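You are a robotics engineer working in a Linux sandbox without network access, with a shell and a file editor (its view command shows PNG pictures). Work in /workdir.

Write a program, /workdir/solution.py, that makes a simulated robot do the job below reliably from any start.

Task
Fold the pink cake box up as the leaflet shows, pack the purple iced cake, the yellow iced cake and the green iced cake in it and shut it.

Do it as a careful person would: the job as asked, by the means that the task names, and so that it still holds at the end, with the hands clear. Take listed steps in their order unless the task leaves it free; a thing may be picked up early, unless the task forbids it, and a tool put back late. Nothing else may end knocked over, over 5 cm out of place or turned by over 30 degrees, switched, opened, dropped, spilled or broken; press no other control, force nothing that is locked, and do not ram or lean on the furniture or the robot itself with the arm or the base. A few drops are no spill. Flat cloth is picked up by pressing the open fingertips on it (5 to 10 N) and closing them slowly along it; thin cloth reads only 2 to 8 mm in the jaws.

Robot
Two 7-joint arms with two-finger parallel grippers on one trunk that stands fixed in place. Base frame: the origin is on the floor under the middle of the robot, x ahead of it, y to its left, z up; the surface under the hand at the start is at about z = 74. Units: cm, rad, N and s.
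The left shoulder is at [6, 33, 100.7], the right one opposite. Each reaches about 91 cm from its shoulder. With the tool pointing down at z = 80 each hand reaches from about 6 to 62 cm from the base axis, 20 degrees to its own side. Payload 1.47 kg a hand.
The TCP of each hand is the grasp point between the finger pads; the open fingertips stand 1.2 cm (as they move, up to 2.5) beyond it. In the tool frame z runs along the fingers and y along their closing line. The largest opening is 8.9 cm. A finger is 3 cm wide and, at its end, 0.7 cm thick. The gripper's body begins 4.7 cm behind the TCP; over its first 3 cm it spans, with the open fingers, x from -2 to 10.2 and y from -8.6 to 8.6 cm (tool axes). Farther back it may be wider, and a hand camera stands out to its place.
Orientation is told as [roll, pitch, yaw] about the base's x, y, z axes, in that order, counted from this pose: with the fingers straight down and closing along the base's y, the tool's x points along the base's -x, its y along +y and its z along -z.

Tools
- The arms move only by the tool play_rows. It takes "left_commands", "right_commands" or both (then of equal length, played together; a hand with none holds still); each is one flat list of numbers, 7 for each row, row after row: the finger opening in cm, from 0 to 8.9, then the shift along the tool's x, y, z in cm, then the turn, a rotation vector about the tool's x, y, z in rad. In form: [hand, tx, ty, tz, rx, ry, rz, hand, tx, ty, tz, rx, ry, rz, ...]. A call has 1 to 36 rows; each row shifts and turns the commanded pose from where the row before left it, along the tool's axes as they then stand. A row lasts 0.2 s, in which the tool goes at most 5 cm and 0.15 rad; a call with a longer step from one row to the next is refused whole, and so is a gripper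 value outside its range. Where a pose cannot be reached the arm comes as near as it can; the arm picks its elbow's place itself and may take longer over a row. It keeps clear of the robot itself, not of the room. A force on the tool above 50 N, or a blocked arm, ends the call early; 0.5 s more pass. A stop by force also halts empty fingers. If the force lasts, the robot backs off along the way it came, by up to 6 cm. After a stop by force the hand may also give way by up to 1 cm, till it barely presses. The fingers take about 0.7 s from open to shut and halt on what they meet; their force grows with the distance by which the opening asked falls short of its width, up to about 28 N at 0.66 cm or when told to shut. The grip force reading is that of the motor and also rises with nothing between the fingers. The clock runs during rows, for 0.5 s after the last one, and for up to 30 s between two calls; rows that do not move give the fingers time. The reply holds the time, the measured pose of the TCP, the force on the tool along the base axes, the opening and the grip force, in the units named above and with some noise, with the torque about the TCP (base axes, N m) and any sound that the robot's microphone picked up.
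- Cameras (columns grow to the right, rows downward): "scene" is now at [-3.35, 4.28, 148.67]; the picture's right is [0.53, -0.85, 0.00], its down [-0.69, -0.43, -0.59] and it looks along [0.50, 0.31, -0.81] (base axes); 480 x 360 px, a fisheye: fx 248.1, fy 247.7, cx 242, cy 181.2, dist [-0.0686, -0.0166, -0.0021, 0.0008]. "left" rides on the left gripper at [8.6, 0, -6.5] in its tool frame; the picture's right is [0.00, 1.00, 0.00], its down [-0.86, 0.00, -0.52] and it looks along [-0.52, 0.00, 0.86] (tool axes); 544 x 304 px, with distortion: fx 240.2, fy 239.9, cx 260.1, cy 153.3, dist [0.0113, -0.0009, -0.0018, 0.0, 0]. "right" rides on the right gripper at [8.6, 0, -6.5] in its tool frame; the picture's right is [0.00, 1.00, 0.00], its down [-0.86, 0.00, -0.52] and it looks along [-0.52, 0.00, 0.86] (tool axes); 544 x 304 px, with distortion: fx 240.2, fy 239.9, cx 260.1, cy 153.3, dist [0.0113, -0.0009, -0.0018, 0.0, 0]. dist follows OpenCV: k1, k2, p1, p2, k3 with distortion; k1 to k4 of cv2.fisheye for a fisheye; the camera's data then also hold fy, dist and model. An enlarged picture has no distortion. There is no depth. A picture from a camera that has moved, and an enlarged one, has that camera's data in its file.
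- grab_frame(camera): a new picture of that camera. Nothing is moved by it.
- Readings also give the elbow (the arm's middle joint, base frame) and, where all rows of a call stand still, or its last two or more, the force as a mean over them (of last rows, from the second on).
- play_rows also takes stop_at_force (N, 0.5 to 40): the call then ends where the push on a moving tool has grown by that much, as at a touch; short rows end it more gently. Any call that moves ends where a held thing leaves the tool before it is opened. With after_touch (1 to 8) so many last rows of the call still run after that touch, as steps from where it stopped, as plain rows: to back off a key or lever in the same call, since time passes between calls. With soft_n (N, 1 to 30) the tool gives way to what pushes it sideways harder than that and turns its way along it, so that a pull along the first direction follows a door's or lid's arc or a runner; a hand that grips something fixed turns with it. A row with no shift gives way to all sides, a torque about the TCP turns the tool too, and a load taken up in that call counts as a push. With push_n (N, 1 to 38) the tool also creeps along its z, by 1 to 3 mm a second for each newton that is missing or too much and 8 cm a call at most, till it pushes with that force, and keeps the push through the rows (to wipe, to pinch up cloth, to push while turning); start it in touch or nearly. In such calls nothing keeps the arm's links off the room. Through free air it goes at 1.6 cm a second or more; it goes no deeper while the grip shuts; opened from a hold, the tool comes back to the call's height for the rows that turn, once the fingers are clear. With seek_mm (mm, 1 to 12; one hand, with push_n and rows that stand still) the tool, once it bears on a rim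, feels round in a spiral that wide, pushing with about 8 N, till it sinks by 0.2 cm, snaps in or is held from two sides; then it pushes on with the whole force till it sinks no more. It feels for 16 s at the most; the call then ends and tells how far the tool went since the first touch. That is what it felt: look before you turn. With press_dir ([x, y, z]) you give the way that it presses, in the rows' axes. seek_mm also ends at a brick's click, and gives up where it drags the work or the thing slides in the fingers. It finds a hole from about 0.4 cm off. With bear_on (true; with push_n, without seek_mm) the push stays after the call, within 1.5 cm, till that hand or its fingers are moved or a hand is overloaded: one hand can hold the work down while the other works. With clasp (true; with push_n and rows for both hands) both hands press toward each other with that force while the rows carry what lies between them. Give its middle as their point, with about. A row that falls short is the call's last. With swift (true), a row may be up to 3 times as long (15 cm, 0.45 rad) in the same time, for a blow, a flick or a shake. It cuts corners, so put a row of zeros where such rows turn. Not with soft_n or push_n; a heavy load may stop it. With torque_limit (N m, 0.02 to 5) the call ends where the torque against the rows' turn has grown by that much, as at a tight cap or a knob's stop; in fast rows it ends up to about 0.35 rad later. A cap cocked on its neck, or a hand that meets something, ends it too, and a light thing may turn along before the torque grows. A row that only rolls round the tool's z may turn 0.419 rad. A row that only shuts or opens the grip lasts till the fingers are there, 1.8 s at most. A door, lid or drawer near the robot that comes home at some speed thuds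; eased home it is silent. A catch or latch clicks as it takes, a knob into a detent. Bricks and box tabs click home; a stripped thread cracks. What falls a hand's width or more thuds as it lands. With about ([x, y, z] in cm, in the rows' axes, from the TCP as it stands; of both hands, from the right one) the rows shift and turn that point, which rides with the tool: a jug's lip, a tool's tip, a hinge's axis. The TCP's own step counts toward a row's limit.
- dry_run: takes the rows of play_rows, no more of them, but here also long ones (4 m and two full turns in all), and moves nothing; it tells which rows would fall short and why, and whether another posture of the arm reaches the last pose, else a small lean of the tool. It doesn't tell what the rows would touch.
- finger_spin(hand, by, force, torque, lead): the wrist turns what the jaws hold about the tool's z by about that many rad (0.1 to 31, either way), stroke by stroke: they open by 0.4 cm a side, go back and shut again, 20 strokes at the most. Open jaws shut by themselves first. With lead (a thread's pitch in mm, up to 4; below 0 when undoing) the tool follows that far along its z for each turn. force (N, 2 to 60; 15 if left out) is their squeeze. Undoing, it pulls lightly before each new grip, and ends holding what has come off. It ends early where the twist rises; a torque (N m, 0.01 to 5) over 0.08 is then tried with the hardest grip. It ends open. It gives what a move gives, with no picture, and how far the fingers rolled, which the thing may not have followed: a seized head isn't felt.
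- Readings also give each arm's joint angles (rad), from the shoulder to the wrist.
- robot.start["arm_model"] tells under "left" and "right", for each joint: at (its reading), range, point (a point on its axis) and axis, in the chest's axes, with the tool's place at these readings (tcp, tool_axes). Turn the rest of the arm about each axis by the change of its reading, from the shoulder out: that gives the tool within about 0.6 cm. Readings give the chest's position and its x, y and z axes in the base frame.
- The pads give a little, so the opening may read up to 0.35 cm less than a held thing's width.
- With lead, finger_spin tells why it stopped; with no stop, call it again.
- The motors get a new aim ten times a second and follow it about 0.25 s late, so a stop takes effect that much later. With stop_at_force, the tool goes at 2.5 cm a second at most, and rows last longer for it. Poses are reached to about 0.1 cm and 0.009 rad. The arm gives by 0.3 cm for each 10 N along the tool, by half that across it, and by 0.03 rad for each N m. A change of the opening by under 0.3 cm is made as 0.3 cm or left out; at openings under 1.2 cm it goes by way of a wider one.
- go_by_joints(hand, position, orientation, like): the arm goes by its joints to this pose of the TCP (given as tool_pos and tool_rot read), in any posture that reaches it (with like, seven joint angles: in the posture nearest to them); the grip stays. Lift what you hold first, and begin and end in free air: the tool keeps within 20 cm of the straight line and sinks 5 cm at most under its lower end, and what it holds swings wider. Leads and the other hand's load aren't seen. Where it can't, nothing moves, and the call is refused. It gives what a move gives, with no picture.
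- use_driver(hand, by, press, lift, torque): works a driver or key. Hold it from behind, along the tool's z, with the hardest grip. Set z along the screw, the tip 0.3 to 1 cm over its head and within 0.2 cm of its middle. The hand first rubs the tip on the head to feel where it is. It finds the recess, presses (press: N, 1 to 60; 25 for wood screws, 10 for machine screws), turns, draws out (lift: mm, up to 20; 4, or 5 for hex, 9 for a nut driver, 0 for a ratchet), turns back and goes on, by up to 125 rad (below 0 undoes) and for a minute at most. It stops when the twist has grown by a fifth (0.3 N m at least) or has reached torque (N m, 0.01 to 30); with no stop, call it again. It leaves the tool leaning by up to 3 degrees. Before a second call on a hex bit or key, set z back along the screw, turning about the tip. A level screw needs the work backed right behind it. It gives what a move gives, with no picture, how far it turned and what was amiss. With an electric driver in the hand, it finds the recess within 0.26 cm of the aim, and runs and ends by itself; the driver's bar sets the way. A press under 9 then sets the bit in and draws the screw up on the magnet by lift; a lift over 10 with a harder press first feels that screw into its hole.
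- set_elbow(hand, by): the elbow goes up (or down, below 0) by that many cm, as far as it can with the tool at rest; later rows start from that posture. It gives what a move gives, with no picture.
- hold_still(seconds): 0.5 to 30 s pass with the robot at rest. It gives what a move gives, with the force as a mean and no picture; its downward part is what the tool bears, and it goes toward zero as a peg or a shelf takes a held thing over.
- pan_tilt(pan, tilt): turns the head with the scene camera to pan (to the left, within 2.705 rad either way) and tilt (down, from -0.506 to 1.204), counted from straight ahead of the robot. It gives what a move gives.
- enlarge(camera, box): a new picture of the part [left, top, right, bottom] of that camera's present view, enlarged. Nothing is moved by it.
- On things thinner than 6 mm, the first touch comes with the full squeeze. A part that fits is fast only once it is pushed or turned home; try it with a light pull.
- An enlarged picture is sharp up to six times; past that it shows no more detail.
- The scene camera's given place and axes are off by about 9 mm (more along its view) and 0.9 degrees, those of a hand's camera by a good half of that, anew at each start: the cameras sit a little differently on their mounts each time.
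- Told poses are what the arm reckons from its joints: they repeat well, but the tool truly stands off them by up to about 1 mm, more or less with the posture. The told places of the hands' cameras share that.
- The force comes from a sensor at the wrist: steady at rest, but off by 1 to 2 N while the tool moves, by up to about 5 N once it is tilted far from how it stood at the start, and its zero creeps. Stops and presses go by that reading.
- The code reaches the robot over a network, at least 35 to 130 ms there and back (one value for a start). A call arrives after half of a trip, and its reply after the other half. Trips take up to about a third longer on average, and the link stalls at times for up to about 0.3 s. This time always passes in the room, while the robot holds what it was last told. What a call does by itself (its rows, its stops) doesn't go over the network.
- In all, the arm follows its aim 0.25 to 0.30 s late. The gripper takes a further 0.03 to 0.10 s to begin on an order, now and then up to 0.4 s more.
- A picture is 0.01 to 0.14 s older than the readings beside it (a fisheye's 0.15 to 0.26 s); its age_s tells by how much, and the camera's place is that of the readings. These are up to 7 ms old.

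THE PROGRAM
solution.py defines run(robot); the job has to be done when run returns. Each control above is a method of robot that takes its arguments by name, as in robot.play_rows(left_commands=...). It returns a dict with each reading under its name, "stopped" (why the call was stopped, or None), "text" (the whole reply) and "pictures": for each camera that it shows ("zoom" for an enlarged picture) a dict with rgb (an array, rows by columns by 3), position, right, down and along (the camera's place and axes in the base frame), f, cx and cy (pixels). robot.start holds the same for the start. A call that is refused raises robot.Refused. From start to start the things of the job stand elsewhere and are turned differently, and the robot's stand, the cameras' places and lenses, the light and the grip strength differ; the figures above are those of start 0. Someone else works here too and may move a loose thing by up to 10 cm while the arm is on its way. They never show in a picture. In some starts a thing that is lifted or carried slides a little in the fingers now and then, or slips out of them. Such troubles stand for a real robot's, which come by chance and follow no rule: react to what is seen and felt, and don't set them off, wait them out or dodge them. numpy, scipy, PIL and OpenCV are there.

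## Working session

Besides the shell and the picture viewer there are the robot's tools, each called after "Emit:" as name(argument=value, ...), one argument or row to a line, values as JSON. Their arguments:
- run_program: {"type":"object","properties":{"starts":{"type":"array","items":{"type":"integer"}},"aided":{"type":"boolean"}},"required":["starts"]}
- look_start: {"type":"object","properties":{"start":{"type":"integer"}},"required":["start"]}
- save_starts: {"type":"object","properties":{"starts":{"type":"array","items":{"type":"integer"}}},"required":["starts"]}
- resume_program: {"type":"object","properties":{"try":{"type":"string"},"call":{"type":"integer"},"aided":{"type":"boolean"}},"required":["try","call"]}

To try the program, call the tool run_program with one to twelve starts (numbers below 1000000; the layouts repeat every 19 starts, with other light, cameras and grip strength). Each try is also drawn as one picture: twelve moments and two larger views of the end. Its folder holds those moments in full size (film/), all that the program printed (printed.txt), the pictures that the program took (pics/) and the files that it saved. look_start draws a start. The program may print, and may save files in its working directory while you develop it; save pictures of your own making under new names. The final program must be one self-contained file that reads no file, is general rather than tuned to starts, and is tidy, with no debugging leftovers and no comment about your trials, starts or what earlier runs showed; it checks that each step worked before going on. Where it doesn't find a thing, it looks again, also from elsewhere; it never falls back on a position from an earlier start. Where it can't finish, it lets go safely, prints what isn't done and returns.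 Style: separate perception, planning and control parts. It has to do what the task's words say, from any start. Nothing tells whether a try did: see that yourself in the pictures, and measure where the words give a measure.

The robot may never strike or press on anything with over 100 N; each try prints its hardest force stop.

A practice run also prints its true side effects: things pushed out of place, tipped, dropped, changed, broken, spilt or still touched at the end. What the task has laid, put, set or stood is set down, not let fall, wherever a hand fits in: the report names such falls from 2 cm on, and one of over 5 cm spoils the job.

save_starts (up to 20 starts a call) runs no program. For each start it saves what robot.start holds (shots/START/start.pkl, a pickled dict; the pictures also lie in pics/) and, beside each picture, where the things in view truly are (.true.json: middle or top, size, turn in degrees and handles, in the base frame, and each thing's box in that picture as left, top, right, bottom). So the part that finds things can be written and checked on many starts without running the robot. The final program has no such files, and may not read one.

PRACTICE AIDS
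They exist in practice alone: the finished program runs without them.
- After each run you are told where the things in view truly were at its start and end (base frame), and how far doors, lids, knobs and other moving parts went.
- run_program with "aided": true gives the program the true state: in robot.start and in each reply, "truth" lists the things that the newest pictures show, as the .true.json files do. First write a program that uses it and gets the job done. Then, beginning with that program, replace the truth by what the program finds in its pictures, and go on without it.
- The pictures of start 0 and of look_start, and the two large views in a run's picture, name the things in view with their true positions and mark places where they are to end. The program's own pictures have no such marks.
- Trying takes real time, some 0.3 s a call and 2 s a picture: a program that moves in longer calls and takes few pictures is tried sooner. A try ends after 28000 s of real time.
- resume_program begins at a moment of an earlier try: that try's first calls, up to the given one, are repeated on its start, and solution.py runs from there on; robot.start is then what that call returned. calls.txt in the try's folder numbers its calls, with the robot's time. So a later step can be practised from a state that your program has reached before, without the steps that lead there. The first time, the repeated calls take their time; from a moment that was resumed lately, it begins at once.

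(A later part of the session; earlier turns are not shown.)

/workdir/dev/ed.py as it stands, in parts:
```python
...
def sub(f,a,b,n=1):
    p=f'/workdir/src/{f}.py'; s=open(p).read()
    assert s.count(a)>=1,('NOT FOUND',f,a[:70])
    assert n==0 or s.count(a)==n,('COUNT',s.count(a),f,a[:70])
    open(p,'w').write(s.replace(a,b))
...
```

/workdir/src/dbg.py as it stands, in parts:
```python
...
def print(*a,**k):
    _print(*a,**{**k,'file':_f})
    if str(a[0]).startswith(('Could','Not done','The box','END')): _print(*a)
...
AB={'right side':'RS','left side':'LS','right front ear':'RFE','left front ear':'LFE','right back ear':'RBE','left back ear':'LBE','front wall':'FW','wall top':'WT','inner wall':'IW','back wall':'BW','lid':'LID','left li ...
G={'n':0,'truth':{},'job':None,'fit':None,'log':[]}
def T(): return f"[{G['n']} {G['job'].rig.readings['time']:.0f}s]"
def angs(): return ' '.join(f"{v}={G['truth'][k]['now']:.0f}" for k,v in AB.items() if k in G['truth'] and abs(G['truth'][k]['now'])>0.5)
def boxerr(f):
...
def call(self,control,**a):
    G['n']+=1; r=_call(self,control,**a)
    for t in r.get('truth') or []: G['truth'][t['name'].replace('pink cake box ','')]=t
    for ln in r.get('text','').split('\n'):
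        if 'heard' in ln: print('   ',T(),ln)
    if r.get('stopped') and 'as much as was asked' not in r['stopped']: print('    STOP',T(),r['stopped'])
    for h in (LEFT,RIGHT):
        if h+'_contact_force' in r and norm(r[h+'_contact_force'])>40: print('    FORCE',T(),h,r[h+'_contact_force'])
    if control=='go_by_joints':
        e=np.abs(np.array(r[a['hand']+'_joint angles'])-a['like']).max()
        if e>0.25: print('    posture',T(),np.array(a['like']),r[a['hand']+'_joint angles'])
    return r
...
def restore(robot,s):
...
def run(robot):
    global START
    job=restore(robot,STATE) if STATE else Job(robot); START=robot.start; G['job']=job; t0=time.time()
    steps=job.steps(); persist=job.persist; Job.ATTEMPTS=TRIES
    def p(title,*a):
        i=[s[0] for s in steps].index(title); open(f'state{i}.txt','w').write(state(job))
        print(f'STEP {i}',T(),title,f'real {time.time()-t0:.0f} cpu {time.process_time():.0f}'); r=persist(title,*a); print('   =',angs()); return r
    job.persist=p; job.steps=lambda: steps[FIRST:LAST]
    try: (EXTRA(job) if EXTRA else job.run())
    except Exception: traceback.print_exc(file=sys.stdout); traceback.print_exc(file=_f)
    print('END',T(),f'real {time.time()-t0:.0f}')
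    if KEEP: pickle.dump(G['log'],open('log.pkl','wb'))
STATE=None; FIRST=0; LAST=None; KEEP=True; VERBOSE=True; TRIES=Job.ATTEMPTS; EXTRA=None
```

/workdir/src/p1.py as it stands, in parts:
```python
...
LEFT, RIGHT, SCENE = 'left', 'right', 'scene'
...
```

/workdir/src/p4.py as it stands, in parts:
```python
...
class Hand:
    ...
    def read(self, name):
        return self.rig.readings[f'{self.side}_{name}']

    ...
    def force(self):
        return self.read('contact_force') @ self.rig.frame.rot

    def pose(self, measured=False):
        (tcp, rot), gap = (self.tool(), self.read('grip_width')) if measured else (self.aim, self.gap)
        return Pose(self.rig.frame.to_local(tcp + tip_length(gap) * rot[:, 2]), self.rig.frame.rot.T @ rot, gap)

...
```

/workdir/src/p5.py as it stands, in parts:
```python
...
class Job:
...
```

```bash
cd /workdir/runs; echo 18; cut -c1-190 052_start18/dbg.txt | sed -n '/^STEP 1 /,$p' | grep -v "touch\|^   *l \[" ; echo 12; cut -c1-220 052_start12/dbg.txt | sed -n '/^STEP 1 /,$p'
```

```text
18
STEP 1 [38 57s] slide the blank into place real 98 cpu 29
    fit [45 78s] lrs 0.99/392 at [47.48 12.32 73.94] -69.9 err [-0.02 -0.08] 0.1
    cake [50 84s] purple 1 [45.2  31.06] -50 0.07 err [-0.1  -0.04] 1 0
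    share [56 90s] purple 1.0 [0.1  0.04 1.46] -51.0 0 [1.5, 0.0]
    share [60 94s] purple 1.0 [ 0.12 -0.06  1.46] -91.0 0 [1.6, 0.0]
    share [64 98s] purple 1.0 [0.12 0.04 1.26] -91.0 0 [0.1, 0.1]
    cake [68 103s] green 1 [50.68 -7.  ] 5 0.14 err [-0.02  0.1 ] -1 0
    STOP [71 108s] stopped in row 5 (right hand): the held thing left the tool; the commanded pose is now the measured one
    STOP [72 109s] stopped in row 1 (right hand): the held thing left the tool; the commanded pose is now the measured one
    share [76 112s] green 0.98 [ 0.02 -0.1   1.36] -174.0 0 [0.0, 1.3]
    share [80 118s] green 1.0 [0.02 0.04 1.36] -90.0 0 [0.0, 1.0]
    share [84 122s] green 1.0 [0.12 0.04 1.26] -90.0 0 [0.1, 0.1]
    fit [91 126s] lrs 1.00/395 at [47.48 12.33 73.94] -69.9 err [-0.02 -0.07] 0.1
    fit [101 136s] lrs 0.93/422 at [47.51 12.33 73.94] -69.8 err [ 0.01 -0.07] 0.2
    fit [114 153s] lrs 0.17/70 at [44.14  3.79 73.94] -33.8 err [-0.26 -2.61] 15.2
    fit [116 153s] lrs 0.99/413 at [44.36  6.3  73.94] -49.1 err [-0.04 -0.1 ] -0.1
    fit [124 162s] lrs 0.91/409 at [44.37  6.34 73.94] -49.1 err [-0.03 -0.06] -0.1
    STOP [129 172s] stopped in row 7 (right hand): the force on the tool passed its limit at 50 N (the readings are from after the stop); the commanded pose is now the measured one
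Could not slide the blank into place: stopped in row 7 (right hand): the force on the tool passed its limit at 50 N (the readings are from after the stop); the commanded pose is now the meas
    fit [140 184s] lrs 1.00/428 at [44.11  4.94 73.94] -43.3 err [-0.09 -0.06] -0.3
    fit [148 190s] lrs 0.90/417 at [44.12  4.95 73.94] -43.2 err [-0.08 -0.05] -0.2
    fit [161 208s] lrs 0.12/47 at [46.51  2.24 73.94] -1.8 err [ 0.81 -1.46] 17.2
    fit [163 208s] lrs 0.96/392 at [45.69  3.63 73.94] -19.1 err [-0.01 -0.07] -0.1
    fit [171 217s] lrs 0.87/423 at [45.7   3.64 73.94] -19.1 err [-0.   -0.06] -0.1
    fit [184 233s] lrs 0.94/387 at [46.54  3.16 73.94] -10.4 err [-0.06 -0.04] -0.4
    fit [192 239s] lrs 0.87/448 at [46.54  3.18 73.94] -10.4 err [-0.06 -0.02] -0.4
    fit [205 255s] lrs 0.95/384 at [46.91  2.83 73.94] -5.9 err [-0.09 -0.07] 0.1
    fit [213 260s] lrs 0.86/448 at [46.91  2.85 73.94] -5.8 err [-0.09 -0.05] 0.2
    fit [226 276s] lrs 0.95/383 at [47.03  2.7  73.94] -3.7 err [-0.07  0.  ] 0.3
    fit [234 282s] lrs 0.86/444 at [47.04  2.71 73.94] -3.6 err [-0.06  0.01] 0.4
    fit [247 299s] lrs 0.96/386 at [47.11  2.57 73.94] -2.5 err [-0.09 -0.03] -0.5
    fit [265 328s] llrrs 0.97/1018 at [47.08  2.56 73.94] -3.0 err [-0.12 -0.04] -1.0
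   = LBE=1 RW=1
STEP 2 [265 328s] fold the near side real 383 cpu 49
    fit [269 332s] rs 0.93/293 at [47.12  2.54 73.94] -3.0 err [-0.08 -0.06] -1.0
    hold [276 344s] [ 5.2   0.07 28.4 ] [-1.12  0.2   0.  ]
    fit [281 349s] rs 0.90/257 at [47.1   2.52 73.94] -3.1 err [-0.1  -0.08] -1.1
    fit [297 383s] rs 0.84/184 at [47.13  2.54 73.94] -3.2 err [-0.07 -0.06] -0.2
    crease near side 87.5 true 88.2
    crease near front ear -18.0 true -18.9
    crease near side 87.5 true 88.2
    crease near back ear -20.5 true -18.9
    crease near side 87.5 true 88.2
   = LS=88 LFE=-19 LBE=-19 RW=1
STEP 3 [297 383s] fold the far side real 449 cpu 53
    SHORT [299 392s] left [-0.95  0.13 -1.8 ] 0.041 [0.284, 0.628, 0.028, 1.815, 0.836, 1.124, -0.283]
    fit [304 396s] ls 0.92/254 at [47.12  2.54 73.94] -3.1 err [-0.08 -0.06] -0.1
    hold [310 406s] [-4.33 -3.34 31.6 ] [-0.2  -0.51  0.  ]
    fit [315 412s] ls 0.91/247 at [47.27  2.6  73.94] -2.9 err [-0.03 -0.1 ] -0.9
    fit [333 449s] ls 0.84/168 at [47.2   2.58 73.94] -2.9 err [ 0.   -0.12] -0.9
    crease far side 88.0 true 90.2
    crease far front ear -27.5 true -25.4
    crease far side 88.0 true 90.2
    crease far back ear -24.5 true -25.4
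    crease far side 87.5 true 90.2
   = RS=90 LS=88 RFE=-25 LFE=-19 RBE=-25 LBE=-19 RW=1
STEP 4 [333 449s] fold the far back ear real 516 cpu 58
    fit [338 456s] ls 0.84/191 at [47.23  2.6  73.94] -2.9 err [-0.07 -0.1 ] -0.9
    fit [345 474s] ls 0.81/173 at [47.21  2.58 73.94] -3.0 err [-0.09 -0.12] -1.0
    crease far back ear 87.5 true 85.3
   = RS=82 LS=88 RFE=-25 LFE=-19 RBE=85 LBE=-19 RW=1
STEP 5 [345 474s] fold the near back ear real 544 cpu 59
    fit [349 479s] ls 0.79/123 at [47.17  2.58 73.94] -3.1 err [-0.13 -0.12] -1.1
    fit [356 497s] ls 0.93/175 at [47.22  2.57 73.94] -3.0 err [-0.08 -0.13] -1.0
    crease near back ear 90.0 true 85.2
   = RS=82 LS=81 RFE=-25 LFE=-19 RBE=85 LBE=85 RW=1
STEP 6 [356 497s] fold the far front ear real 569 cpu 61
    SHORT [358 504s] right [-0.21 -0.37 -1.78] 0.032 [0.597, 0.52, -0.12, 2.482, -0.642, -0.698, -1.377]
    fit [363 508s] rs 0.93/206 at [47.14  2.58 73.94] -3.0 err [-0.06 -0.12] -1.0
    hold [368 518s] [-1.56 -0.88 29.6 ] [-0.6   0.36  0.  ]
    fit [372 522s] rs 0.85/164 at [47.17  2.57 73.94] -3.2 err [-0.03 -0.13] -1.2
    fit [379 540s] rs 0.91/181 at [47.21  2.59 73.94] -3.1 err [ 0.01 -0.11] -1.1
    crease far front ear 81.5 true 79.8
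   = RS=88 LS=81 RFE=80 LFE=-19 RBE=85 LBE=85 RW=1
STEP 7 [379 540s] fold the near front ear real 613 cpu 64
    fit [383 545s] rs 0.87/145 at [47.18  2.56 73.94] -3.1 err [-0.02 -0.14] -1.1
    fit [390 562s] rs 0.86/172 at [47.2   2.62 73.94] -3.1 err [-0.1  -0.08] -0.1
    crease near front ear 80.5 true 81.7
   = RS=88 LS=84 RFE=80 LFE=82 RBE=85 LBE=85 RW=1
STEP 8 [390 562s] raise the front wall real 640 cpu 66
    fit [395 570s] rs 0.88/200 at [47.26  2.61 73.94] -3.1 err [-0.04 -0.09] -0.1
    fit [407 594s] rs 0.95/94 at [47.25  2.66 73.94] -3.2 err [-0.05 -0.04] -0.2
    crease front wall 43.5 true 35.4
   = RS=84 LS=83 RFE=80 LFE=82 RBE=85 LBE=85 FW=35 WT=14 IW=1 RW=1
STEP 9 [407 594s] roll the inner wall over the ears real 675 cpu 67
    fit [412 601s] rs 0.87/131 at [47.22  2.63 73.94] -3.1 err [-0.08 -0.07] -0.1
    STOP [423 620s] stopped in row 4 (right hand): the held thing left the tool; the commanded pose is now the measured one
Could not roll the inner wall over the ears: the tabs did not click home
    SHORT [430 632s] left [-0.58  0.3  -1.72] 0.024 [0.351, 0.342, 0.04, 2.264, 1.185, 0.661, -0.684]
    fit [435 636s] rs 0.86/100 at [47.21  2.7  73.94] -3.3 err [-0.09 -0.1 ] -0.3
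    hold [441 645s] [-1.03  0.54 30.1 ] [-0.71  0.17  0.  ]
    fit [446 650s] rs 0.78/140 at [47.26  2.64 73.94] -3.1 err [-0.04 -0.06] -0.1
    STOP [460 674s] stopped in row 5 (right hand): the held thing left the tool; the commanded pose is now the measured one
Could not roll the inner wall over the ears: the tabs did not click home
    SHORT [464 681s] left [-0.71  0.21 -1.65] 0.024 [0.325, 0.344, 0.063, 2.258, 1.164, 0.665, -0.675]
   = RS=90 LS=88 RFE=87 LFE=86 RBE=85 LBE=85 FW=51 WT=29 IW=72 RW=1
Not done: roll the inner wall over the ears, fold the near wing, fold the far wing, fold the flap, raise the back wall, pack the purple cake, pack the yellow cake, pack the green cake, shut 
END [465 682s] real 774
12
STEP 1 [38 55s] slide the blank into place real 99 cpu 28
    fit [45 77s] lrs 0.98/409 at [42.95 19.44 74.02] -128.5 err [ 0.05 -0.06] -0.5
    cake [50 83s] yellow 1 [50.08 37.45] -14 0.15 err [-0.02 -0.05] 0 0
    share [56 90s] yellow 1.0 [-0.08  0.05  1.48] -14.0 0 [2.0, 0.1]
    share [60 94s] yellow 1.0 [0.01 0.03 1.38] -90.0 0 [1.8, 0.1]
    share [64 98s] yellow 1.0 [0.01 0.03 1.18] -90.0 0 [0.0, 0.1]
    cake [68 103s] green 1 [33.14 -1.75] -25 0.12 err [ 0.14 -0.15] 0 0
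    share [74 110s] green 1.0 [0.06 0.05 1.48] 155.0 0 [0.1, 1.0]
    share [78 115s] green 0.97 [ 0.11 -0.07  1.48] 90.0 0 [0.1, 1.6]
    share [82 120s] green 0.99 [0.01 0.03 1.18] 90.0 0 [0.0, 0.1]
    fit [89 124s] lrs 0.97/413 at [42.94 19.42 74.02] -128.5 err [ 0.04 -0.08] -0.5
    fit [99 134s] lrs 0.95/397 at [42.95 19.47 74.02] -128.5 err [ 0.05 -0.03] -0.5
    touch [101 138s] l [-10.4   -1.16   0.72] [-0.06 -0.56  0.3 ]
    touch [103 142s] r [10.44  1.18  0.57] [0.25 0.33 1.7 ]
    STOP [105 149s] stopped in row 4 (left hand): the arm was blocked (forearm on something outside); the commanded pose is now the measured one
Could not slide the blank into place: stopped in row 4 (left hand): the arm was blocked (forearm on something outside); the commanded pose is now the measured one
    STOP [106 152s] stopped in row 4 (left hand): the arm was blocked (forearm on something outside); the commanded pose is now the measured one
    fit [115 161s] lrs 0.05/22 at [41.14 18.85 74.02] -125.9 err [3.14 4.45] -34.9
    fit [117 161s] lrs 0.98/453 at [38.03 14.3  74.02] -91.2 err [ 0.03 -0.1 ] -0.2
    fit [125 170s] lrs 0.94/404 at [38.01 14.38 74.02] -91.3 err [ 0.01 -0.02] -0.3
    touch [127 174s] l [-9.76  3.83  0.7 ] [0.48 0.71 0.1 ]
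    touch [129 178s] r [ 9.78 -3.83  0.61] [ 0.2 -0.1  1.2]
    STOP [131 185s] stopped in row 4 (left hand): the arm was blocked (forearm on something outside); the commanded pose is now the measured one
Could not slide the blank into place: stopped in row 4 (left hand): the arm was blocked (forearm on something outside); the commanded pose is now the measured one
    STOP [132 188s] stopped in row 7 (left hand): the arm was blocked (forearm on something outside); the commanded pose is now the measured one
   = RFE=1 RBE=1
Not done: slide the blank into place, fold the near side, fold the far side, fold the far back ear, fold the near back ear, fold the far front ear, fold the near front ear, raise the front wall, roll the inner wall over 
END [134 192s] real 240
```

```bash
cd /workdir/runs; sed -n '386,404p' 052_start15/calls.txt | cut -c1-200; cat 052_start15/printed.txt | tail -20 | cut -c1-250; ls 052_start15/film 052_start15/pics | head -30
```

```text
386 639.5 s hold_still
387 639.7 s grab_frame
388 639.9 s enlarge
389 641.3 s play_rows
390 646.2 s play_rows
391 647.9 s play_rows
392 649.3 s play_rows
393 650.8 s play_rows
394 652.6 s play_rows
395 653.7 s play_rows
396 656.2 s play_rows
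397 657.2 s play_rows
398 658.5 s play_rows
399 660.2 s play_rows
400 661.5 s play_rows
401 663.0 s play_rows
402 664.5 s play_rows
403 666.0 s play_rows
404 669.1 s play_rows
Could not fold the near back ear: the box is not where it was, and is not to be seen
Could not roll the inner wall over the ears: the tabs did not click home
Could not roll the inner wall over the ears: the tabs did not click home
Not done: roll the inner wall over the ears, fold the near wing, fold the far wing, fold the flap, raise the back wall, pack the purple cake, pack the yellow cake, pack the green cake, shut the lid
END [441 732s] real 818
052_start15/film:
00_0s.png
01_33s.png
02_66s.png
03_100s.png
04_138s.png
05_194s.png
06_246s.png
07_371s.png
08_441s.png
09_505s.png
10_636s.png
11_732s.png

052_start15/pics:
000_left.json
000_left.png
000_right.json
000_right.png
000_scene.json
000_scene.png
003_scene.json
003_scene.png
017_left.json
017_left.png
020_left.json
020_left.png
024_left.json
024_left.png
025_scene.json
```

```bash
cd /workdir; ls dev; ls runs | tail -20; tail -45 runs/040*/solution.py; echo ------; tail -25 runs/041*/solution.py; cat runs/040*/printed.txt | cut -c1-200 | tail -30; cat runs/041*/printed.txt | cut -c1-200 | tail -30
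```

```text
arm.py
cam.py
crop.py
e1.py
e10.py
e11.py
e12.py
e13.py
e14.py
e15.py
e16.py
e17.py
e18.py
e18_ok.py
e19.py
e2.py
e3.py
e4.py
e5.py
e6.py
e7.py
e8.py
e9.py
ed.py
kin.py
lib0.py
logs.py
mk.sh
mont.py
steps.py
038_start18
039_start18
040_start18
041_start18
042_start18
043_start18
044_start18
045_start18
046_start18
047_start18
048_start18
049_start18
050_start18
051_start1
051_start12
051_start15
052_start1
052_start12
052_start15
052_start18
    for k in range(5):
        w=f.where(); got=np.arctan2(w[1]-0.135,w[0])/D+0.5
        if got>goal-1.5 or np.linalg.norm(b.F(h))>25: break
        a+=min(8,1.3*(goal-got)); b.go(h,P(a),v=0.3)
    b.wait(8); b.snap(); print('over',a,got,b.F(h),b.ang(*f.name))
    b.go(h,*[P(x) for x in np.linspace(a,88,7)],at(0.5,4.5),at(0.5,10),v=0.8); b.snap(); print('rest',b.ang()); return True
def roll(b,h):
    N=('RS','RFE','FW','WT','IW')
    def rep(tag): b.snap(); print(tag,b.F(h),b.tip(h,1)[0]-b.tip(h)[0],b.r['right_grip_width'],b.ang(*N)[:-28])
    f=Flap(b,h,(0,-11.3),(0,-1),4.5,-180,N)
    if not f.prise(9,(6,16,30,45,62),28): return
    f.over(25,130)
    wedge(b,h)
def wedge(b,h):
    N=('RS','RFE','FW','WT','IW')
    def rep(tag): b.snap(); print(tag,b.F(h),b.tip(h,1)[0]-b.tip(h)[0],b.r['right_grip_width'],b.ang(*N)[:-28])
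    C=V(0,0.135); G=7.5; b.snap(); b.setbox()
    jump(b,h,*outer((-10,8),40,G))
    b.go(h,outer((-9,0.6),40,G),outer((-5.6,0.6),40,G),(None,),v=1); F0=b.F(h); r=4.6
    for k in range(4):
        b.go(h,outer((-r,0.6),40,G),v=0.3); f=F0[1]-b.F(h)[1]; print(r,f)
        if f>5: break
        r-=min(0.25,(6.5-f)/22)
    b.go(h,*[outer(C+r*dirv(a),40-a/4,G) for a in (10,20,30,40,50,60,70,78)],v=0.5); rep('lift')
    b.go(h,*[outer(C+r*dirv(a),40-a/4,G) for a,r in ((65,r),(50,4.7),(35,5.3),(25,6.5))],v=0.8); rep('rest')
    shut(b,h)
def inner(I,lam,g): return jaws(I-g*V(cosd(lam),sind(lam)),I)
def shut(b,h):
    N=('RS','RFE','LFE','FW','WT','IW'); C=V(0,0.135)
    def rep(tag): b.snap(); print(tag,b.F(h),(b.tip(h,1)[0]-b.tip(h)[0])[1:],b.r['right_grip_width'],b.ang(*N)[:-28])
    P=lambda th,psi,s=2.9,lam=0: roofpt(th,psi,s,w=min(psi*0.8,88),off=0.135+0.65*max(0,sind(th+psi+lam)))
    jump(b,h,*inner(V(-11,12),55,4.4)); b.go(h,inner(V(-11,5.2),58,4.4))
    b.go(h,*[inner(P(th,th/8,2.9,58),58,4.4) for th in (45,60,75,90)],v=0.6); rep('up')
    for th,psi,lam in ((91,35,58),(91,60,52),(91,85,40),(90,110,25)):
        b.go(h,inner(P(th,psi,2.9,lam),lam,4.4),v=0.4,w=0.06); rep((th,psi))
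        if np.linalg.norm(b.F(h))>20: return
    for psi,s in ((130,2.9),(145,2.8),(160,2.6),(178,2.4)):
        th=89; O=C+np.interp(psi,(120,175),(2.6,2.3))*dirv(th)+0.135*nrm(th)
        b.go(h,jaws(O,P(th,psi,s)),(None,),(None,),v=0.5,w=0.06); rep(psi)
        if np.linalg.norm(b.F(h))>20: break
def run(robot):
    b=Bot(robot); b.o=V(0,0,74); b.g[L]=0; b.g[Rr]=3
    b.sc=b.frame('scene')['pictures']['scene']
    b.setbox(); b.snap(tag='start')
    shut(b,Rr)
------
    N=('RS','RFE','LFE','FW','WT','IW'); C=V(0,0.135)
    def rep(tag): b.snap(); print(tag,b.F(h),(b.tip(h,1)[0]-b.tip(h)[0])[1:],b.r['right_grip_width'],b.ang(*N)[:-28])
    P=lambda th,psi,s=2.9,lam=0: roofpt(th,psi,s,w=min(psi*0.8,88),off=0.135+0.65*max(0,sind(th+psi+lam)))
    jump(b,h,*inner(V(-11,12),55,4.4)); b.go(h,inner(V(-11,5.2),58,4.4))
    b.go(h,*[inner(P(th,th/8,2.9,58),58,4.4) for th in (45,60,75,90)],v=0.6); rep('up')
    for th,psi,lam in ((91,35,58),(91,60,52),(91,85,40),(90,110,25)):
        b.go(h,inner(P(th,psi,2.9,lam),lam,4.4),v=0.4,w=0.06); rep((th,psi))
        if np.linalg.norm(b.F(h))>20: return
    for psi,s in ((130,2.9),(145,2.8),(160,2.6),(178,2.4)):
        th=89; O=C+np.interp(psi,(120,175),(2.6,2.3))*dirv(th)+0.135*nrm(th)
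        b.go(h,jaws(O,P(th,psi,s)),(None,),(None,),v=0.5,w=0.06); rep(psi)
        if np.linalg.norm(b.F(h))>20: break
def run(robot):
    b=Bot(robot); b.o=V(0,0,74); b.g[L]=0; h=Rr
    b.sc=b.frame('scene')['pictures']['scene']
    b.setbox(); b.snap(tag='start')
    N=('RS','RFE','LFE','FW','WT','IW')
    def rep(tag): b.snap(); print(tag,b.F(h),(b.tip(h,1)[0])[1:],b.r['right_grip_width'],b.r['right_gripper_force'],b.ang(*N)[:-28])
    J=lambda g,z: jaws(V(-0.135,z),V(g-0.135,z))
    b.go(h,J(2.8,1.3),v=0.4); rep('low')
    b.go(h,J(2.2,1.3),(None,),(None,),v=0.4); rep('a')
    b.go(h,J(1.6,1.7),(None,),(None,),v=0.4); rep('b')
    b.go(h,J(0.9,1.9)[:2]+(0,),(None,),(None,),v=0.4); rep('c')
    b.go(h,J(0.9,1.0)[:2]+(0,),(None,),(None,),v=0.2); rep('d')
    b.go(h,J(0.9,1.3)[:2]+(0,),J(3,1.3),J(3,8),v=1); rep('e')
start RS=86 LS=86 RFE=82 LFE=82 RBE=86 LBE=86 FW=43 WT=1 IW=1 box [48.3, 3.2, 74.1] 0.0 t0
up [ 0.31 -3.   -1.4 ] [-0.07  0.01] 4.35 RS=85 RFE=90 LFE=90 FW=91 WT=5 IW=4 
(91, 35) [-1.48 -5.7   1.2 ] [-0.24  0.05] 4.41 RS=85 RFE=91 LFE=91 FW=91 WT=20 IW=13 
(91, 60) [-2.18 -7.41  4.7 ] [-0.36  0.25] 4.47 RS=85 RFE=94 LFE=94 FW=91 WT=40 IW=13 
(91, 85) [ 0.51 -5.1   3.4 ] [-0.22  0.31] 4.47 RS=85 RFE=96 LFE=96 FW=91 WT=65 IW=13 
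(90, 110) [ 0.  -1.4  4.7] [0.1 0.4] 4.44 RS=89 RFE=97 LFE=97 FW=91 WT=86 IW=13 
130 [-0.1 -0.7  3.5] [0.02 0.18] 3.07 RS=90 RFE=90 LFE=90 FW=91 WT=98 IW=24 
145 [-1.49 -2.1   5.9 ] [-0.02  0.29] 2.67 RS=90 RFE=90 LFE=90 FW=91 WT=98 IW=38 
160 [-3.49 -4.21 10.5 ] [-0.14  0.42] 2.12 RS=90 RFE=90 LFE=90 FW=91 WT=98 IW=56 
178 [-2.79 -2.01 10.4 ] [0.22 0.54] 2.2 RS=90 RFE=90 LFE=90 FW=91 WT=98 IW=57 
start RS=90 LS=90 RFE=90 LFE=90 RBE=86 LBE=86 FW=91 WT=98 IW=38 box [48.3, 3.2, 74.1] 0.0 t0
low [1.1 0.4 2.5] [-5.58  1.14] 2.55 0.0 RS=90 RFE=90 LFE=90 FW=90 WT=97 IW=51 
a [ 1.3 -0.6  2.2] [-5.65  1.08] 2.35 3.4 RS=90 RFE=90 LFE=90 FW=89 WT=97 IW=59 
b [ 3.5  2.9 -5.3] [-5.82  1.13] 2.12 15.7 RS=90 RFE=90 LFE=90 FW=88 WT=90 IW=70 
c [ 0.4 -1.  -4.8] [-6.38  1.3 ] 0.93 21.9 RS=90 RFE=90 LFE=90 FW=90 WT=71 IW=109 
d [-7.9 -5.8 11.8] [-6.37  1.29] 0.93 22.0 RS=90 RFE=90 LFE=90 FW=90 WT=72 IW=108 
  TEXT heard: click, click
e [ 0.   0.4 -0.2] [-5.29  7.77] 3.04 0.2 RS=90 RFE=90 LFE=90 FW=89 WT=81 IW=98 
```

```bash
cd /workdir; cat dev/ed.py; python3 - <<'E'
import sys; sys.path.insert(0,'dev')
from ed import *
sub('src/dbg.py',"""    if control=='go_by_joints':
        e=""","""    if TRACE and control=='play_rows':
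        for h in (LEFT,RIGHT):
            if h+'_commands' in a:
                H=self.hands[h]; m=H.pose(True); print('     ',T(),h[0],m.tip,'d',m.tip-H.pose().tip,'g',round(m.gap,2),H.read('gripper_force'),'F',H.force(),angs(TRACE))
    if control=='go_by_joints':
        e=""")
sub('src/dbg.py',"def angs(): return ' '.join(f\"{v}={G['truth'][k]['now']:.0f}\" for k,v in AB.items() if k in G['truth'] and","def angs(only=None): return ' '.join(f\"{v}={G['truth'][k]['now']:.0f}\" for k,v in AB.items() if k in G['truth'] and (not only or v in only.split()) and")
sub('src/dbg.py',"STATE=None; FIRST=0;","STATES=[]; TRACE=None; FIRST=0;")
sub('src/dbg.py',"job=restore(robot,STATE) if STATE else Job(robot);","""STATE=STATES and min(STATES,key=lambda s:abs(pickle.loads(zlib.decompress(base64.b64decode(s)))['readings']['time']-robot.start['time']))
    job=restore(robot,STATE) if STATE else Job(robot);""")
E
cat > src/mk.sh <<'E'
#!/bin/bash
# mk.sh            -> final ; mk.sh dbg 'PYCODE' ; mk.sh resume 'RUN RUN..' STEP 'PYCODE'
cd /workdir/src; cat p1.py p2.py p3.py p4.py p5.py > ../solution.py
if [ "$1" = dbg ]; then cat dbg.py >> ../solution.py; echo "$2" >> ../solution.py; fi
if [ "$1" = resume ]; then cat dbg.py >> ../solution.py
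 for r in $2; do echo "STATES.append('$(cat ../runs/$r/state$3.txt)'); FIRST=$3" >> ../solution.py; echo $r $(grep "^STEP $3 " ../runs/$r/dbg.txt); done; echo "$4" >> ../solution.py; fi
python3 -m pyflakes ../solution.py 2>/dev/null | head; python3 -c "exec(open('/workdir/solution.py').read())"; wc -l ../solution.py
E
src/mk.sh resume '052_start15 052_start18' 9 'TRIES=1; LAST=10; TRACE="RS RFE LFE FW WT IW"'
```

```text
import sys
def sub(f,a,b,n=1):
    p=f'/workdir/src/{f}.py'; s=open(p).read()
    assert s.count(a)>=1,('NOT FOUND',f,a[:70])
    assert n==0 or s.count(a)==n,('COUNT',s.count(a),f,a[:70])
    open(p,'w').write(s.replace(a,b))
def between(f,a,z,b):
    p=f'/workdir/src/{f}.py'; s=open(p).read(); i=s.index(a); j=s.index(z,i+1) if z else len(s)
    open(p,'w').write(s[:i]+b+s[j:])
052_start15 STEP 9 [383 633s] roll the inner wall over the ears real 707 cpu 69
052_start18 STEP 9 [407 594s] roll the inner wall over the ears real 675 cpu 67
1629 ../solution.pyTraceback (most recent call last):
  File "<stdin>", line 3, in <module>
  File "/workdir/dev/ed.py", line 3, in sub
    p=f'/workdir/src/{f}.py'; s=open(p).read()
                                ~~~~^^^
FileNotFoundError: [Errno 2] No such file or directory: '/workdir/src/src/dbg.py.py'
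Traceback (most recent call last):
  File "<string>", line 1, in <module>
    exec(open('/workdir/solution.py').read())
    ~~~~^^^^^^^^^^^^^^^^^^^^^^^^^^^^^^^^^^^^^
  File "<string>", line 1627, in <module>
NameError: name 'STATES' is not defined. Did you mean: 'STATE'?
```

```bash
cd /workdir; python3 - <<'E'
import sys; sys.path.insert(0,'dev')
from ed import *
sub('dbg',"""    if control=='go_by_joints':
        e=""","""    if TRACE and control=='play_rows':
        for h in (LEFT,RIGHT):
            if h+'_commands' in a:
                H=self.hands[h]; m=H.pose(True); print('     ',T(),h[0],m.tip,'d',m.tip-H.pose().tip,'g',round(m.gap,2),H.read('gripper_force'),'F',H.force(),angs(TRACE))
    if control=='go_by_joints':
        e=""")
sub('dbg',"def angs(): return ' '.join(f\"{v}={G['truth'][k]['now']:.0f}\" for k,v in AB.items() if k in G['truth'] and","def angs(only=None): return ' '.join(f\"{v}={G['truth'][k]['now']:.0f}\" for k,v in AB.items() if k in G['truth'] and (not only or v in only.split()) and")
sub('dbg',"STATE=None; FIRST=0;","STATES=[]; TRACE=None; FIRST=0;")
sub('dbg',"job=restore(robot,STATE) if STATE else Job(robot);","""STATE=STATES and min(STATES,key=lambda s:abs(pickle.loads(zlib.decompress(base64.b64decode(s)))['readings']['time']-robot.start['time']))
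    job=restore(robot,STATE) if STATE else Job(robot);""")
E
src/mk.sh resume '052_start15 052_start18' 9 'TRIES=1; LAST=10; TRACE="RS RFE LFE FW WT IW"'
```

```text
052_start15 STEP 9 [383 633s] roll the inner wall over the ears real 707 cpu 69
052_start18 STEP 9 [407 594s] roll the inner wall over the ears real 675 cpu 67
1634 ../solution.py
```

Emit:
resume_program(
  try="052_start15",
  call=383,
  aided=true,
)

```text
start 15: the program ran to its end; ended at 674 s after 24 calls; force stops 0; side effects: none; picture: runs/053_start15/film.png
truly, at the start (base frame, cm): pink cake box middle [55.6, 18.4, 74.1], turned -79.0 degrees; purple iced cake middle [52.5, 40.1, 75.2], turned -140.0 degrees; pink cake box inside top [55.8, 18.5, 74.3], turned -79.0 degrees; yellow iced cake middle [43.6, 43.1, 75.2], turned 116.0 degrees; green iced cake middle [69.0, -6.3, 75.2], turned -78.0 degrees; pink cake box left front ear middle [44.6, 27.2, 74.1], turned to -0.0 degrees (shut 90.0, open 0.0); pink cake box right front ear middle [48.9, 6.1, 74.1], turned to -0.0 degrees (shut 90.0, open 0.0); pink cake box inner wall middle [42.1, 15.7, 74.1], turned to 0.0 degrees (shut 90.0, open 0.0); pink cake box wall top middle [44.5, 16.2, 74.1], turned to -0.0 degrees (shut 90.0, open 0.0); pink cake box right side middle [57.7, 7.8, 74.1], turned to 0.0 degrees (shut 90.0, open 0.0); pink cake box left side middle [53.5, 29.0, 74.1], turned to 0.0 degrees (shut 90.0, open 0.0); pink cake box front wall middle [46.9, 16.7, 74.1], turned to -0.0 degrees (shut 90.0, open 0.0); pink cake box right back ear middle [66.3, 9.6, 74.1], turned to 0.0 degrees (shut 90.0, open 0.0); pink cake box left back ear middle [62.1, 30.7, 74.1], turned to 0.0 degrees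 (shut 90.0, open 0.0); pink cake box back wall middle [64.3, 20.2, 74.1], turned to -0.0 degrees (shut 90.0, open 0.0); pink cake box right lid wing middle [74.6, 12.2, 74.1], turned to 0.0 degrees (shut 90.0, open 0.0)
truly, at the end (base frame, cm): pink cake box middle [50.0, 2.5, 74.1], turned -3.0 degrees; purple iced cake middle [52.5, 40.1, 75.2], turned -140.0 degrees; pink cake box inside top [50.0, 2.6, 74.3], turned -3.0 degrees; yellow iced cake middle [43.6, 43.1, 75.2], turned 116.0 degrees; green iced cake middle [69.1, -19.4, 75.2], turned -90.0 degrees; pink cake box left back ear middle [44.0, 9.3, 76.3], turned to 84.4 degrees (shut 90.0, open 0.0); pink cake box right back ear middle [56.5, 8.7, 76.3], turned to 84.1 degrees (shut 90.0, open 0.0); pink cake box back wall middle [50.4, 11.3, 74.2], turned to 0.2 degrees (shut 90.0, open 0.0); pink cake box left side middle [41.3, 2.9, 76.3], turned to 89.5 degrees (shut 90.0, open 0.0); pink cake box right side middle [58.6, 2.0, 76.3], turned to 89.6 degrees (shut 90.0, open 0.0); pink cake box wall top middle [49.7, -3.9, 78.6], turned to 70.3 degrees (shut 90.0, open 0.0); pink cake box lid middle [50.8, 19.6, 74.2], turned to -0.2 degrees (shut 90.0, open 0.0); pink cake box inner wall middle [49.7, -3.4, 76.6], turned to 105.5 degrees (shut 90.0, open 0.0); pink cake box front wall middle [49.6, -4.2, 76.3], turned to 89.5 degrees (shut 90.0, open 0.0); pink cake box left front ear middle [43.7, -3.6, 76.3], turned to 89.5 degrees (shut 90.0, open 0.0); pink cake box right front ear middle [55.6, -4.2, 76.3], turned to 89.6 degrees (shut 90.0, open 0.0)
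truly, parts that move: pink cake box left front ear turns from 90 (shut) to 0 (open) degrees: -0 at the start, -29.1 to 140.2 on the way, 89.5 at the end; pink cake box right front ear turns from 90 (shut) to 0 (open) degrees: -0 at the start, -32.2 to 138.5 on the way, 89.6 at the end; pink cake box inner wall turns from 90 (shut) to 0 (open) degrees: 0 at the start, 0 to 106.4 on the way, 105.5 at the end; pink cake box wall top turns from 90 (shut) to 0 (open) degrees: -0 at the start, -0 to 98.1 on the way, 70.3 at the end; pink cake box right side turns from 90 (shut) to 0 (open) degrees: 0 at the start, -0.1 to 147.6 on the way, 89.6 at the end; pink cake box left side turns from 90 (shut) to 0 (open) degrees: 0 at the start, 0 to 146.8 on the way, 89.5 at the end; pink cake box front wall turns from 90 (shut) to 0 (open) degrees: -0 at the start, -0.1 to 92.9 on the way, 89.5 at the end; pink cake box right back ear turns from 90 (shut) to 0 (open) degrees: 0 at the start, -32.1 to 142.6 on the way, 84.1 at the end
Could not roll the inner wall over the ears: the tabs did not click home
Not done: roll the inner wall over the ears
END [407 674s] real 48
```

Emit:
resume_program(
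  try="052_start18",
  call=407,
  aided=true,
)

```text
start 18: the program ran to its end; ended at 633 s after 23 calls; force stops 1, the hardest at 50 N; side effects: none; picture: runs/054_start18/film.png
truly, at the start (base frame, cm): pink cake box middle [47.5, 12.4, 74.1], turned -70.0 degrees; purple iced cake middle [45.3, 31.1, 75.2], turned -51.0 degrees; pink cake box inside top [47.7, 12.4, 74.3], turned -70.0 degrees; yellow iced cake middle [38.7, 41.2, 75.2], turned -82.0 degrees; green iced cake middle [50.7, -7.1, 75.2], turned -174.0 degrees; pink cake box left back ear middle [52.0, 25.5, 74.1], turned to 0.0 degrees (shut 90.0, open 0.0); pink cake box left side middle [43.8, 22.5, 74.1], turned to 0.0 degrees (shut 90.0, open 0.0); pink cake box left lid wing middle [60.5, 27.6, 74.1], turned to 0.0 degrees (shut 90.0, open 0.0); pink cake box right front ear middle [42.8, -0.9, 74.1], turned to -0.0 degrees (shut 90.0, open 0.0); pink cake box left front ear middle [35.3, 19.4, 74.1], turned to -0.0 degrees (shut 90.0, open 0.0); pink cake box right side middle [51.3, 2.2, 74.1], turned to 0.0 degrees (shut 90.0, open 0.0); pink cake box front wall middle [39.2, 9.3, 74.1], turned to -0.0 degrees (shut 90.0, open 0.0); pink cake box wall top middle [36.9, 8.5, 74.1], turned to -0.0 degrees (shut 90.0, open 0.0); pink cake box inner wall middle [34.6, 7.6, 74.1], turned to 0.0 degrees (shut 90.0, open 0.0); pink cake box right back ear middle [59.5, 5.3, 74.1], turned to 0.0 degrees (shut 90.0, open 0.0); pink cake box back wall middle [55.8, 15.4, 74.1], turned to -0.0 degrees (shut 90.0, open 0.0)
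truly, at the end (base frame, cm): pink cake box middle [47.3, 2.7, 74.1], turned -3.0 degrees; purple iced cake middle [45.8, 37.3, 75.2], turned -91.0 degrees; pink cake box inside top [47.3, 2.9, 74.3], turned -3.0 degrees; yellow iced cake middle [38.7, 41.2, 75.2], turned -82.0 degrees; green iced cake middle [55.8, -19.7, 75.2], turned -90.0 degrees; pink cake box left back ear middle [41.3, 9.5, 76.4], turned to 85.9 degrees (shut 90.0, open 0.0); pink cake box right back ear middle [53.9, 8.9, 76.4], turned to 86.7 degrees (shut 90.0, open 0.0); pink cake box back wall middle [47.7, 11.6, 74.2], turned to 0.2 degrees (shut 90.0, open 0.0); pink cake box left side middle [38.6, 3.1, 76.3], turned to 87.6 degrees (shut 90.0, open 0.0); pink cake box right side middle [56.0, 2.3, 76.3], turned to 87.6 degrees (shut 90.0, open 0.0); pink cake box inner wall middle [47.0, -4.8, 79.2], turned to 68.1 degrees (shut 90.0, open 0.0); pink cake box lid middle [48.1, 19.9, 74.2], turned to -0.3 degrees (shut 90.0, open 0.0); pink cake box left front ear middle [41.0, -3.5, 76.4], turned to 85.3 degrees (shut 90.0, open 0.0); pink cake box right front ear middle [53.0, -4.1, 76.4], turned to 85.3 degrees (shut 90.0, open 0.0); pink cake box wall top middle [46.9, -6.6, 77.9], turned to 30.9 degrees (shut 90.0, open 0.0); pink cake box front wall middle [46.9, -5.3, 75.9], turned to 51.6 degrees (shut 90.0, open 0.0)
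truly, parts that move: pink cake box left back ear turns from 90 (shut) to 0 (open) degrees: 0 at the start, -40.3 to 145.5 on the way, 85.9 at the end; pink cake box left side turns from 90 (shut) to 0 (open) degrees: 0 at the start, 0 to 149.5 on the way, 87.6 at the end; pink cake box left lid wing turns from 90 (shut) to 0 (open) degrees: 0 at the start, 0 to 0.4 on the way, 0.3 at the end; pink cake box right front ear turns from 90 (shut) to 0 (open) degrees: -0 at the start, -50.9 to 134.4 on the way, 85.3 at the end; pink cake box left front ear turns from 90 (shut) to 0 (open) degrees: -0 at the start, -40.4 to 140.9 on the way, 85.3 at the end; pink cake box right side turns from 90 (shut) to 0 (open) degrees: 0 at the start, 0 to 152.5 on the way, 87.6 at the end; pink cake box front wall turns from 90 (shut) to 0 (open) degrees: -0 at the start, -0.1 to 91.9 on the way, 51.6 at the end; pink cake box wall top turns from 90 (shut) to 0 (open) degrees: -0 at the start, -0 to 58.6 on the way, 30.9 at the end
Could not roll the inner wall over the ears: the tabs did not click home
Not done: roll the inner wall over the ears
END [430 633s] real 48
```

```bash
cd /workdir/runs; for r in 053_start15 054_start18; do cut -c1-180 $r/dbg.txt; done
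```

```text
STEP 9 [383 633s] roll the inner wall over the ears real 0 cpu 2
      [384 635s] r [  0.04 -12.23  12.25] d [ 0.01 -0.03 -0.01] g 4.4 0.1 F [-0.68 -0.33 -0.2 ] RS=82 RFE=82 LFE=83 FW=39 WT=10 IW=1
    fit [388 639s] rs 0.85/134 at [50.08  2.51 74.  ] -2.7 err [-0.02  0.11] -0.7
      [389 641s] r [ -0.02 -18.77   3.35] d [-0.02  0.05  0.02] g 4.4 0.0 F [-1.09 -0.25 -0.2 ] RS=82 RFE=82 LFE=83 FW=39 WT=10 IW=1
      [390 646s] r [ 0.03 -7.47  6.22] d [0.03 0.04 0.1 ] g 4.4 0.1 F [-0.42 -1.62 -0.2 ] RS=82 RFE=89 LFE=89 FW=87 WT=15 IW=4
      [391 647s] r [ 0.05 -5.95  5.61] d [ 0.05 -0.12  0.05] g 4.4 0.2 F [-0.26 -2.92  1.6 ] RS=81 RFE=94 LFE=96 FW=91 WT=25 IW=10
      [392 649s] r [ 0.07 -5.3   4.98] d [ 0.07 -0.33  0.33] g 4.51 2.6 F [-2.97 -7.15  7.1 ] RS=81 RFE=108 LFE=114 FW=93 WT=37 IW=12
      [393 650s] r [ 0.16 -5.15  3.98] d [ 0.16 -0.38  0.39] g 4.67 5.1 F [-2.02 -8.1   9.1 ] RS=81 RFE=110 LFE=117 FW=93 WT=60 IW=12
    STOP [394 652s] stopped in row 4 (right hand): the held thing left the tool; the commanded pose is now the measured one
      [394 652s] r [ 0.21 -4.89  3.99] d [0.21 0.34 1.33] g 4.43 0.3 F [-1.7  -2.28  3.2 ] RS=83 RFE=110 LFE=111 FW=92 WT=65 IW=15
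      [395 653s] r [ 0.21 -4.99  3.48] d [0.21 0.24 0.82] g 4.59 4.3 F [-1.56 -0.87 14.6 ] RS=86 RFE=110 LFE=110 FW=92 WT=68 IW=25
      [396 655s] r [-0.05 -5.33  2.62] d [-0.05 -0.04 -0.1 ] g 3.21 3.3 F [0.39 0.12 1.2 ] RS=90 RFE=90 LFE=90 FW=90 WT=97 IW=29
      [397 657s] r [-0.02 -5.71  2.43] d [-0.02 -0.14 -0.01] g 2.75 6.0 F [-2.  -2.1  3.7] RS=90 RFE=90 LFE=90 FW=90 WT=98 IW=43
      [398 658s] r [ 0.15 -5.54  1.52] d [ 0.15 -0.16  0.22] g 2.67 4.3 F [-0.23 -3.61  7.4 ] RS=90 RFE=90 LFE=90 FW=91 WT=98 IW=49
      [399 660s] r [ 0.13 -5.73  1.39] d [ 0.13 -0.04  0.09] g 2.35 3.9 F [ 2.31 -0.09  3.4 ] RS=90 RFE=90 LFE=90 FW=90 WT=98 IW=56
      [400 661s] r [ 0.13 -5.89  1.37] d [ 0.13  0.1  -0.33] g 2.16 15.8 F [ 4.29  2.4  -3.  ] RS=90 RFE=90 LFE=90 FW=88 WT=96 IW=62
      [401 663s] r [ 0.05 -6.14  1.49] d [ 0.05  0.19 -0.41] g 1.81 17.6 F [ 3.79  4.68 -5.5 ] RS=90 RFE=90 LFE=90 FW=88 WT=83 IW=81
      [402 664s] r [ 0.03 -6.4   1.57] d [ 0.03 -0.06  0.37] g 1.16 22.6 F [-4.11 -4.1  11.5 ] RS=90 RFE=90 LFE=90 FW=90 WT=70 IW=106
      [403 668s] r [ 0.   -5.32  9.88] d [ 0.   -0.04 -0.12] g 3.05 0.1 F [-0.27 -0.61 -0.8 ] RS=90 RFE=90 LFE=90 FW=90 WT=70 IW=106
Could not roll the inner wall over the ears: the tabs did not click home
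      [404 670s] r [-0.07 -5.26 13.89] d [-0.07  0.03 -0.11] g 3.05 0.0 F [-0.49 -0.22 -0.5 ] RS=90 RFE=90 LFE=90 FW=90 WT=70 IW=106
      [405 671s] r [-0.05 -5.32 23.84] d [ 0.02 -0.08 -0.05] g 3.05 0.1 F [-0.58 -0.43 -0.4 ] RS=90 RFE=90 LFE=90 FW=90 WT=70 IW=106
      [406 673s] l [-0.13  2.34  2.77] d [-0.64  0.08 -1.69] g 0.0 22.1 F [ 0.22 -0.39 -0.5 ] RS=90 RFE=90 LFE=90 FW=90 WT=70 IW=106
    SHORT [406 673s] left [-0.61  0.08 -1.67] 0.022 [0.302, 0.401, 0.07, 2.173, 1.124, 0.67, -0.635]
      [407 674s] l [-0.17  5.47 11.62] d [-0.03  0.06 -0.09] g 0.0 22.4 F [-0.07 -0.6  -0.4 ] RS=90 RFE=90 LFE=90 FW=90 WT=70 IW=106
   = RS=90 LS=90 RFE=90 LFE=90 RBE=84 LBE=84 FW=90 WT=70 IW=106
Not done: roll the inner wall over the ears
END [407 674s] real 48
STEP 9 [407 594s] roll the inner wall over the ears real 0 cpu 1
      [408 598s] r [  0.03 -11.98  12.16] d [-0.01  0.05 -0.1 ] g 4.41 0.0 F [ 0.18  0.31 -0.8 ] RS=83 RFE=79 LFE=83 FW=37 WT=13 IW=1
    fit [412 601s] rs 0.80/121 at [47.27  2.61 73.94] -3.0 err [-0.03 -0.09] -0.0
      [413 602s] r [ -0.02 -18.8    3.32] d [-0.02  0.02 -0.01] g 4.41 0.0 F [ 0.08 -1.5  -0.6 ] RS=83 RFE=79 LFE=83 FW=37 WT=13 IW=1
      [414 607s] r [-0.08 -7.54  6.11] d [-0.08 -0.03 -0.02] g 4.41 0.1 F [-0.45 -2.93 -0.8 ] RS=82 RFE=88 LFE=88 FW=84 WT=18 IW=4
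      [415 609s] r [ 0.02 -5.99  5.58] d [ 0.02 -0.16  0.01] g 4.41 0.6 F [ 1.13 -4.25  0.4 ] RS=82 RFE=93 LFE=93 FW=91 WT=25 IW=7
      [416 610s] r [ 0.   -5.11  4.83] d [ 0.   -0.15  0.18] g 4.44 2.2 F [-0.29 -5.82  3.7 ] RS=81 RFE=101 LFE=104 FW=92 WT=41 IW=12
      [417 611s] r [ 0.04 -4.85  3.89] d [ 0.04 -0.08  0.3 ] g 4.44 1.9 F [ 0.32 -4.19  5.2 ] RS=82 RFE=101 LFE=104 FW=92 WT=53 IW=26
      [418 613s] r [ 0.06 -5.05  3.35] d [0.06 0.17 0.69] g 4.52 2.8 F [-0.91 -1.65 10.5 ] RS=82 RFE=98 LFE=100 FW=92 WT=44 IW=59
      [419 615s] r [ 0.   -5.26  2.78] d [0.   0.02 0.06] g 3.07 2.4 F [0.66 0.74 1.6 ] RS=85 RFE=91 LFE=91 FW=88 WT=56 IW=78
      [420 616s] r [-0.04 -5.52  2.59] d [-0.04  0.06  0.15] g 2.64 3.5 F [0.17 0.51 3.4 ] RS=86 RFE=93 LFE=93 FW=91 WT=53 IW=92
      [421 618s] r [ 0.01 -5.4   1.35] d [ 0.01 -0.02  0.05] g 2.73 1.6 F [0.19 0.11 0.9 ] RS=86 RFE=89 LFE=90 FW=88 WT=53 IW=99
      [422 619s] r [-0.02 -5.65  1.29] d [-0.02  0.03 -0.01] g 2.15 3.3 F [ 1.16  2.67 -0.5 ] RS=86 RFE=90 LFE=90 FW=89 WT=53 IW=107
      [423 621s] r [-0.03 -5.95  1.71] d [-0.03  0.03  0.01] g 1.57 2.0 F [ 0.23  3.12 -1.1 ] RS=88 RFE=90 LFE=90 FW=90 WT=48 IW=119
      [424 622s] r [-0.05 -6.22  1.7 ] d [-0.05  0.12 -0.2 ] g 0.93 26.8 F [ 1.47  4.38 -3.8 ] RS=88 RFE=90 LFE=90 FW=91 WT=57 IW=122
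      [425 624s] r [-0.04 -6.23  1.69] d [-0.04  0.11  0.49] g 0.93 26.6 F [-3.97 -0.61 10.3 ] RS=88 RFE=90 LFE=90 FW=91 WT=59 IW=121
      [426 627s] r [-0.03 -5.28 10.04] d [-0.03  0.    0.04] g 2.99 0.0 F [-0.12  0.29 -0.5 ] RS=88 RFE=85 LFE=85 FW=52 WT=31 IW=68
Could not roll the inner wall over the ears: the tabs did not click home
      [427 629s] r [ 0.03 -5.3  14.04] d [ 0.03 -0.02  0.04] g 2.99 0.0 F [ 0.17  0.61 -0.1 ] RS=88 RFE=85 LFE=85 FW=52 WT=31 IW=68
      [428 630s] r [-0.03 -5.35 24.03] d [-0.06 -0.06 -0.01] g 2.99 0.1 F [ 0.08  0.4  -0.1 ] RS=88 RFE=85 LFE=85 FW=52 WT=31 IW=68
      [429 632s] l [-0.04  2.41  2.84] d [-0.54  0.29 -1.67] g 0.0 22.9 F [-0.25  0.89  1.  ] RS=88 RFE=85 LFE=85 FW=52 WT=31 IW=68
    SHORT [429 632s] left [-0.49  0.29 -1.65] 0.024 [0.342, 0.344, 0.045, 2.26, 1.178, 0.667, -0.675]
      [430 633s] l [-0.08  5.47 11.83] d [-0.05 -0.03  0.06] g 0.0 23.4 F [-0.02  0.4   0.7 ] RS=88 RFE=85 LFE=85 FW=52 WT=31 IW=68
   = RS=88 LS=88 RFE=85 LFE=85 RBE=87 LBE=86 FW=52 WT=31 IW=68
Not done: roll the inner wall over the ears
END [430 633s] real 48
```

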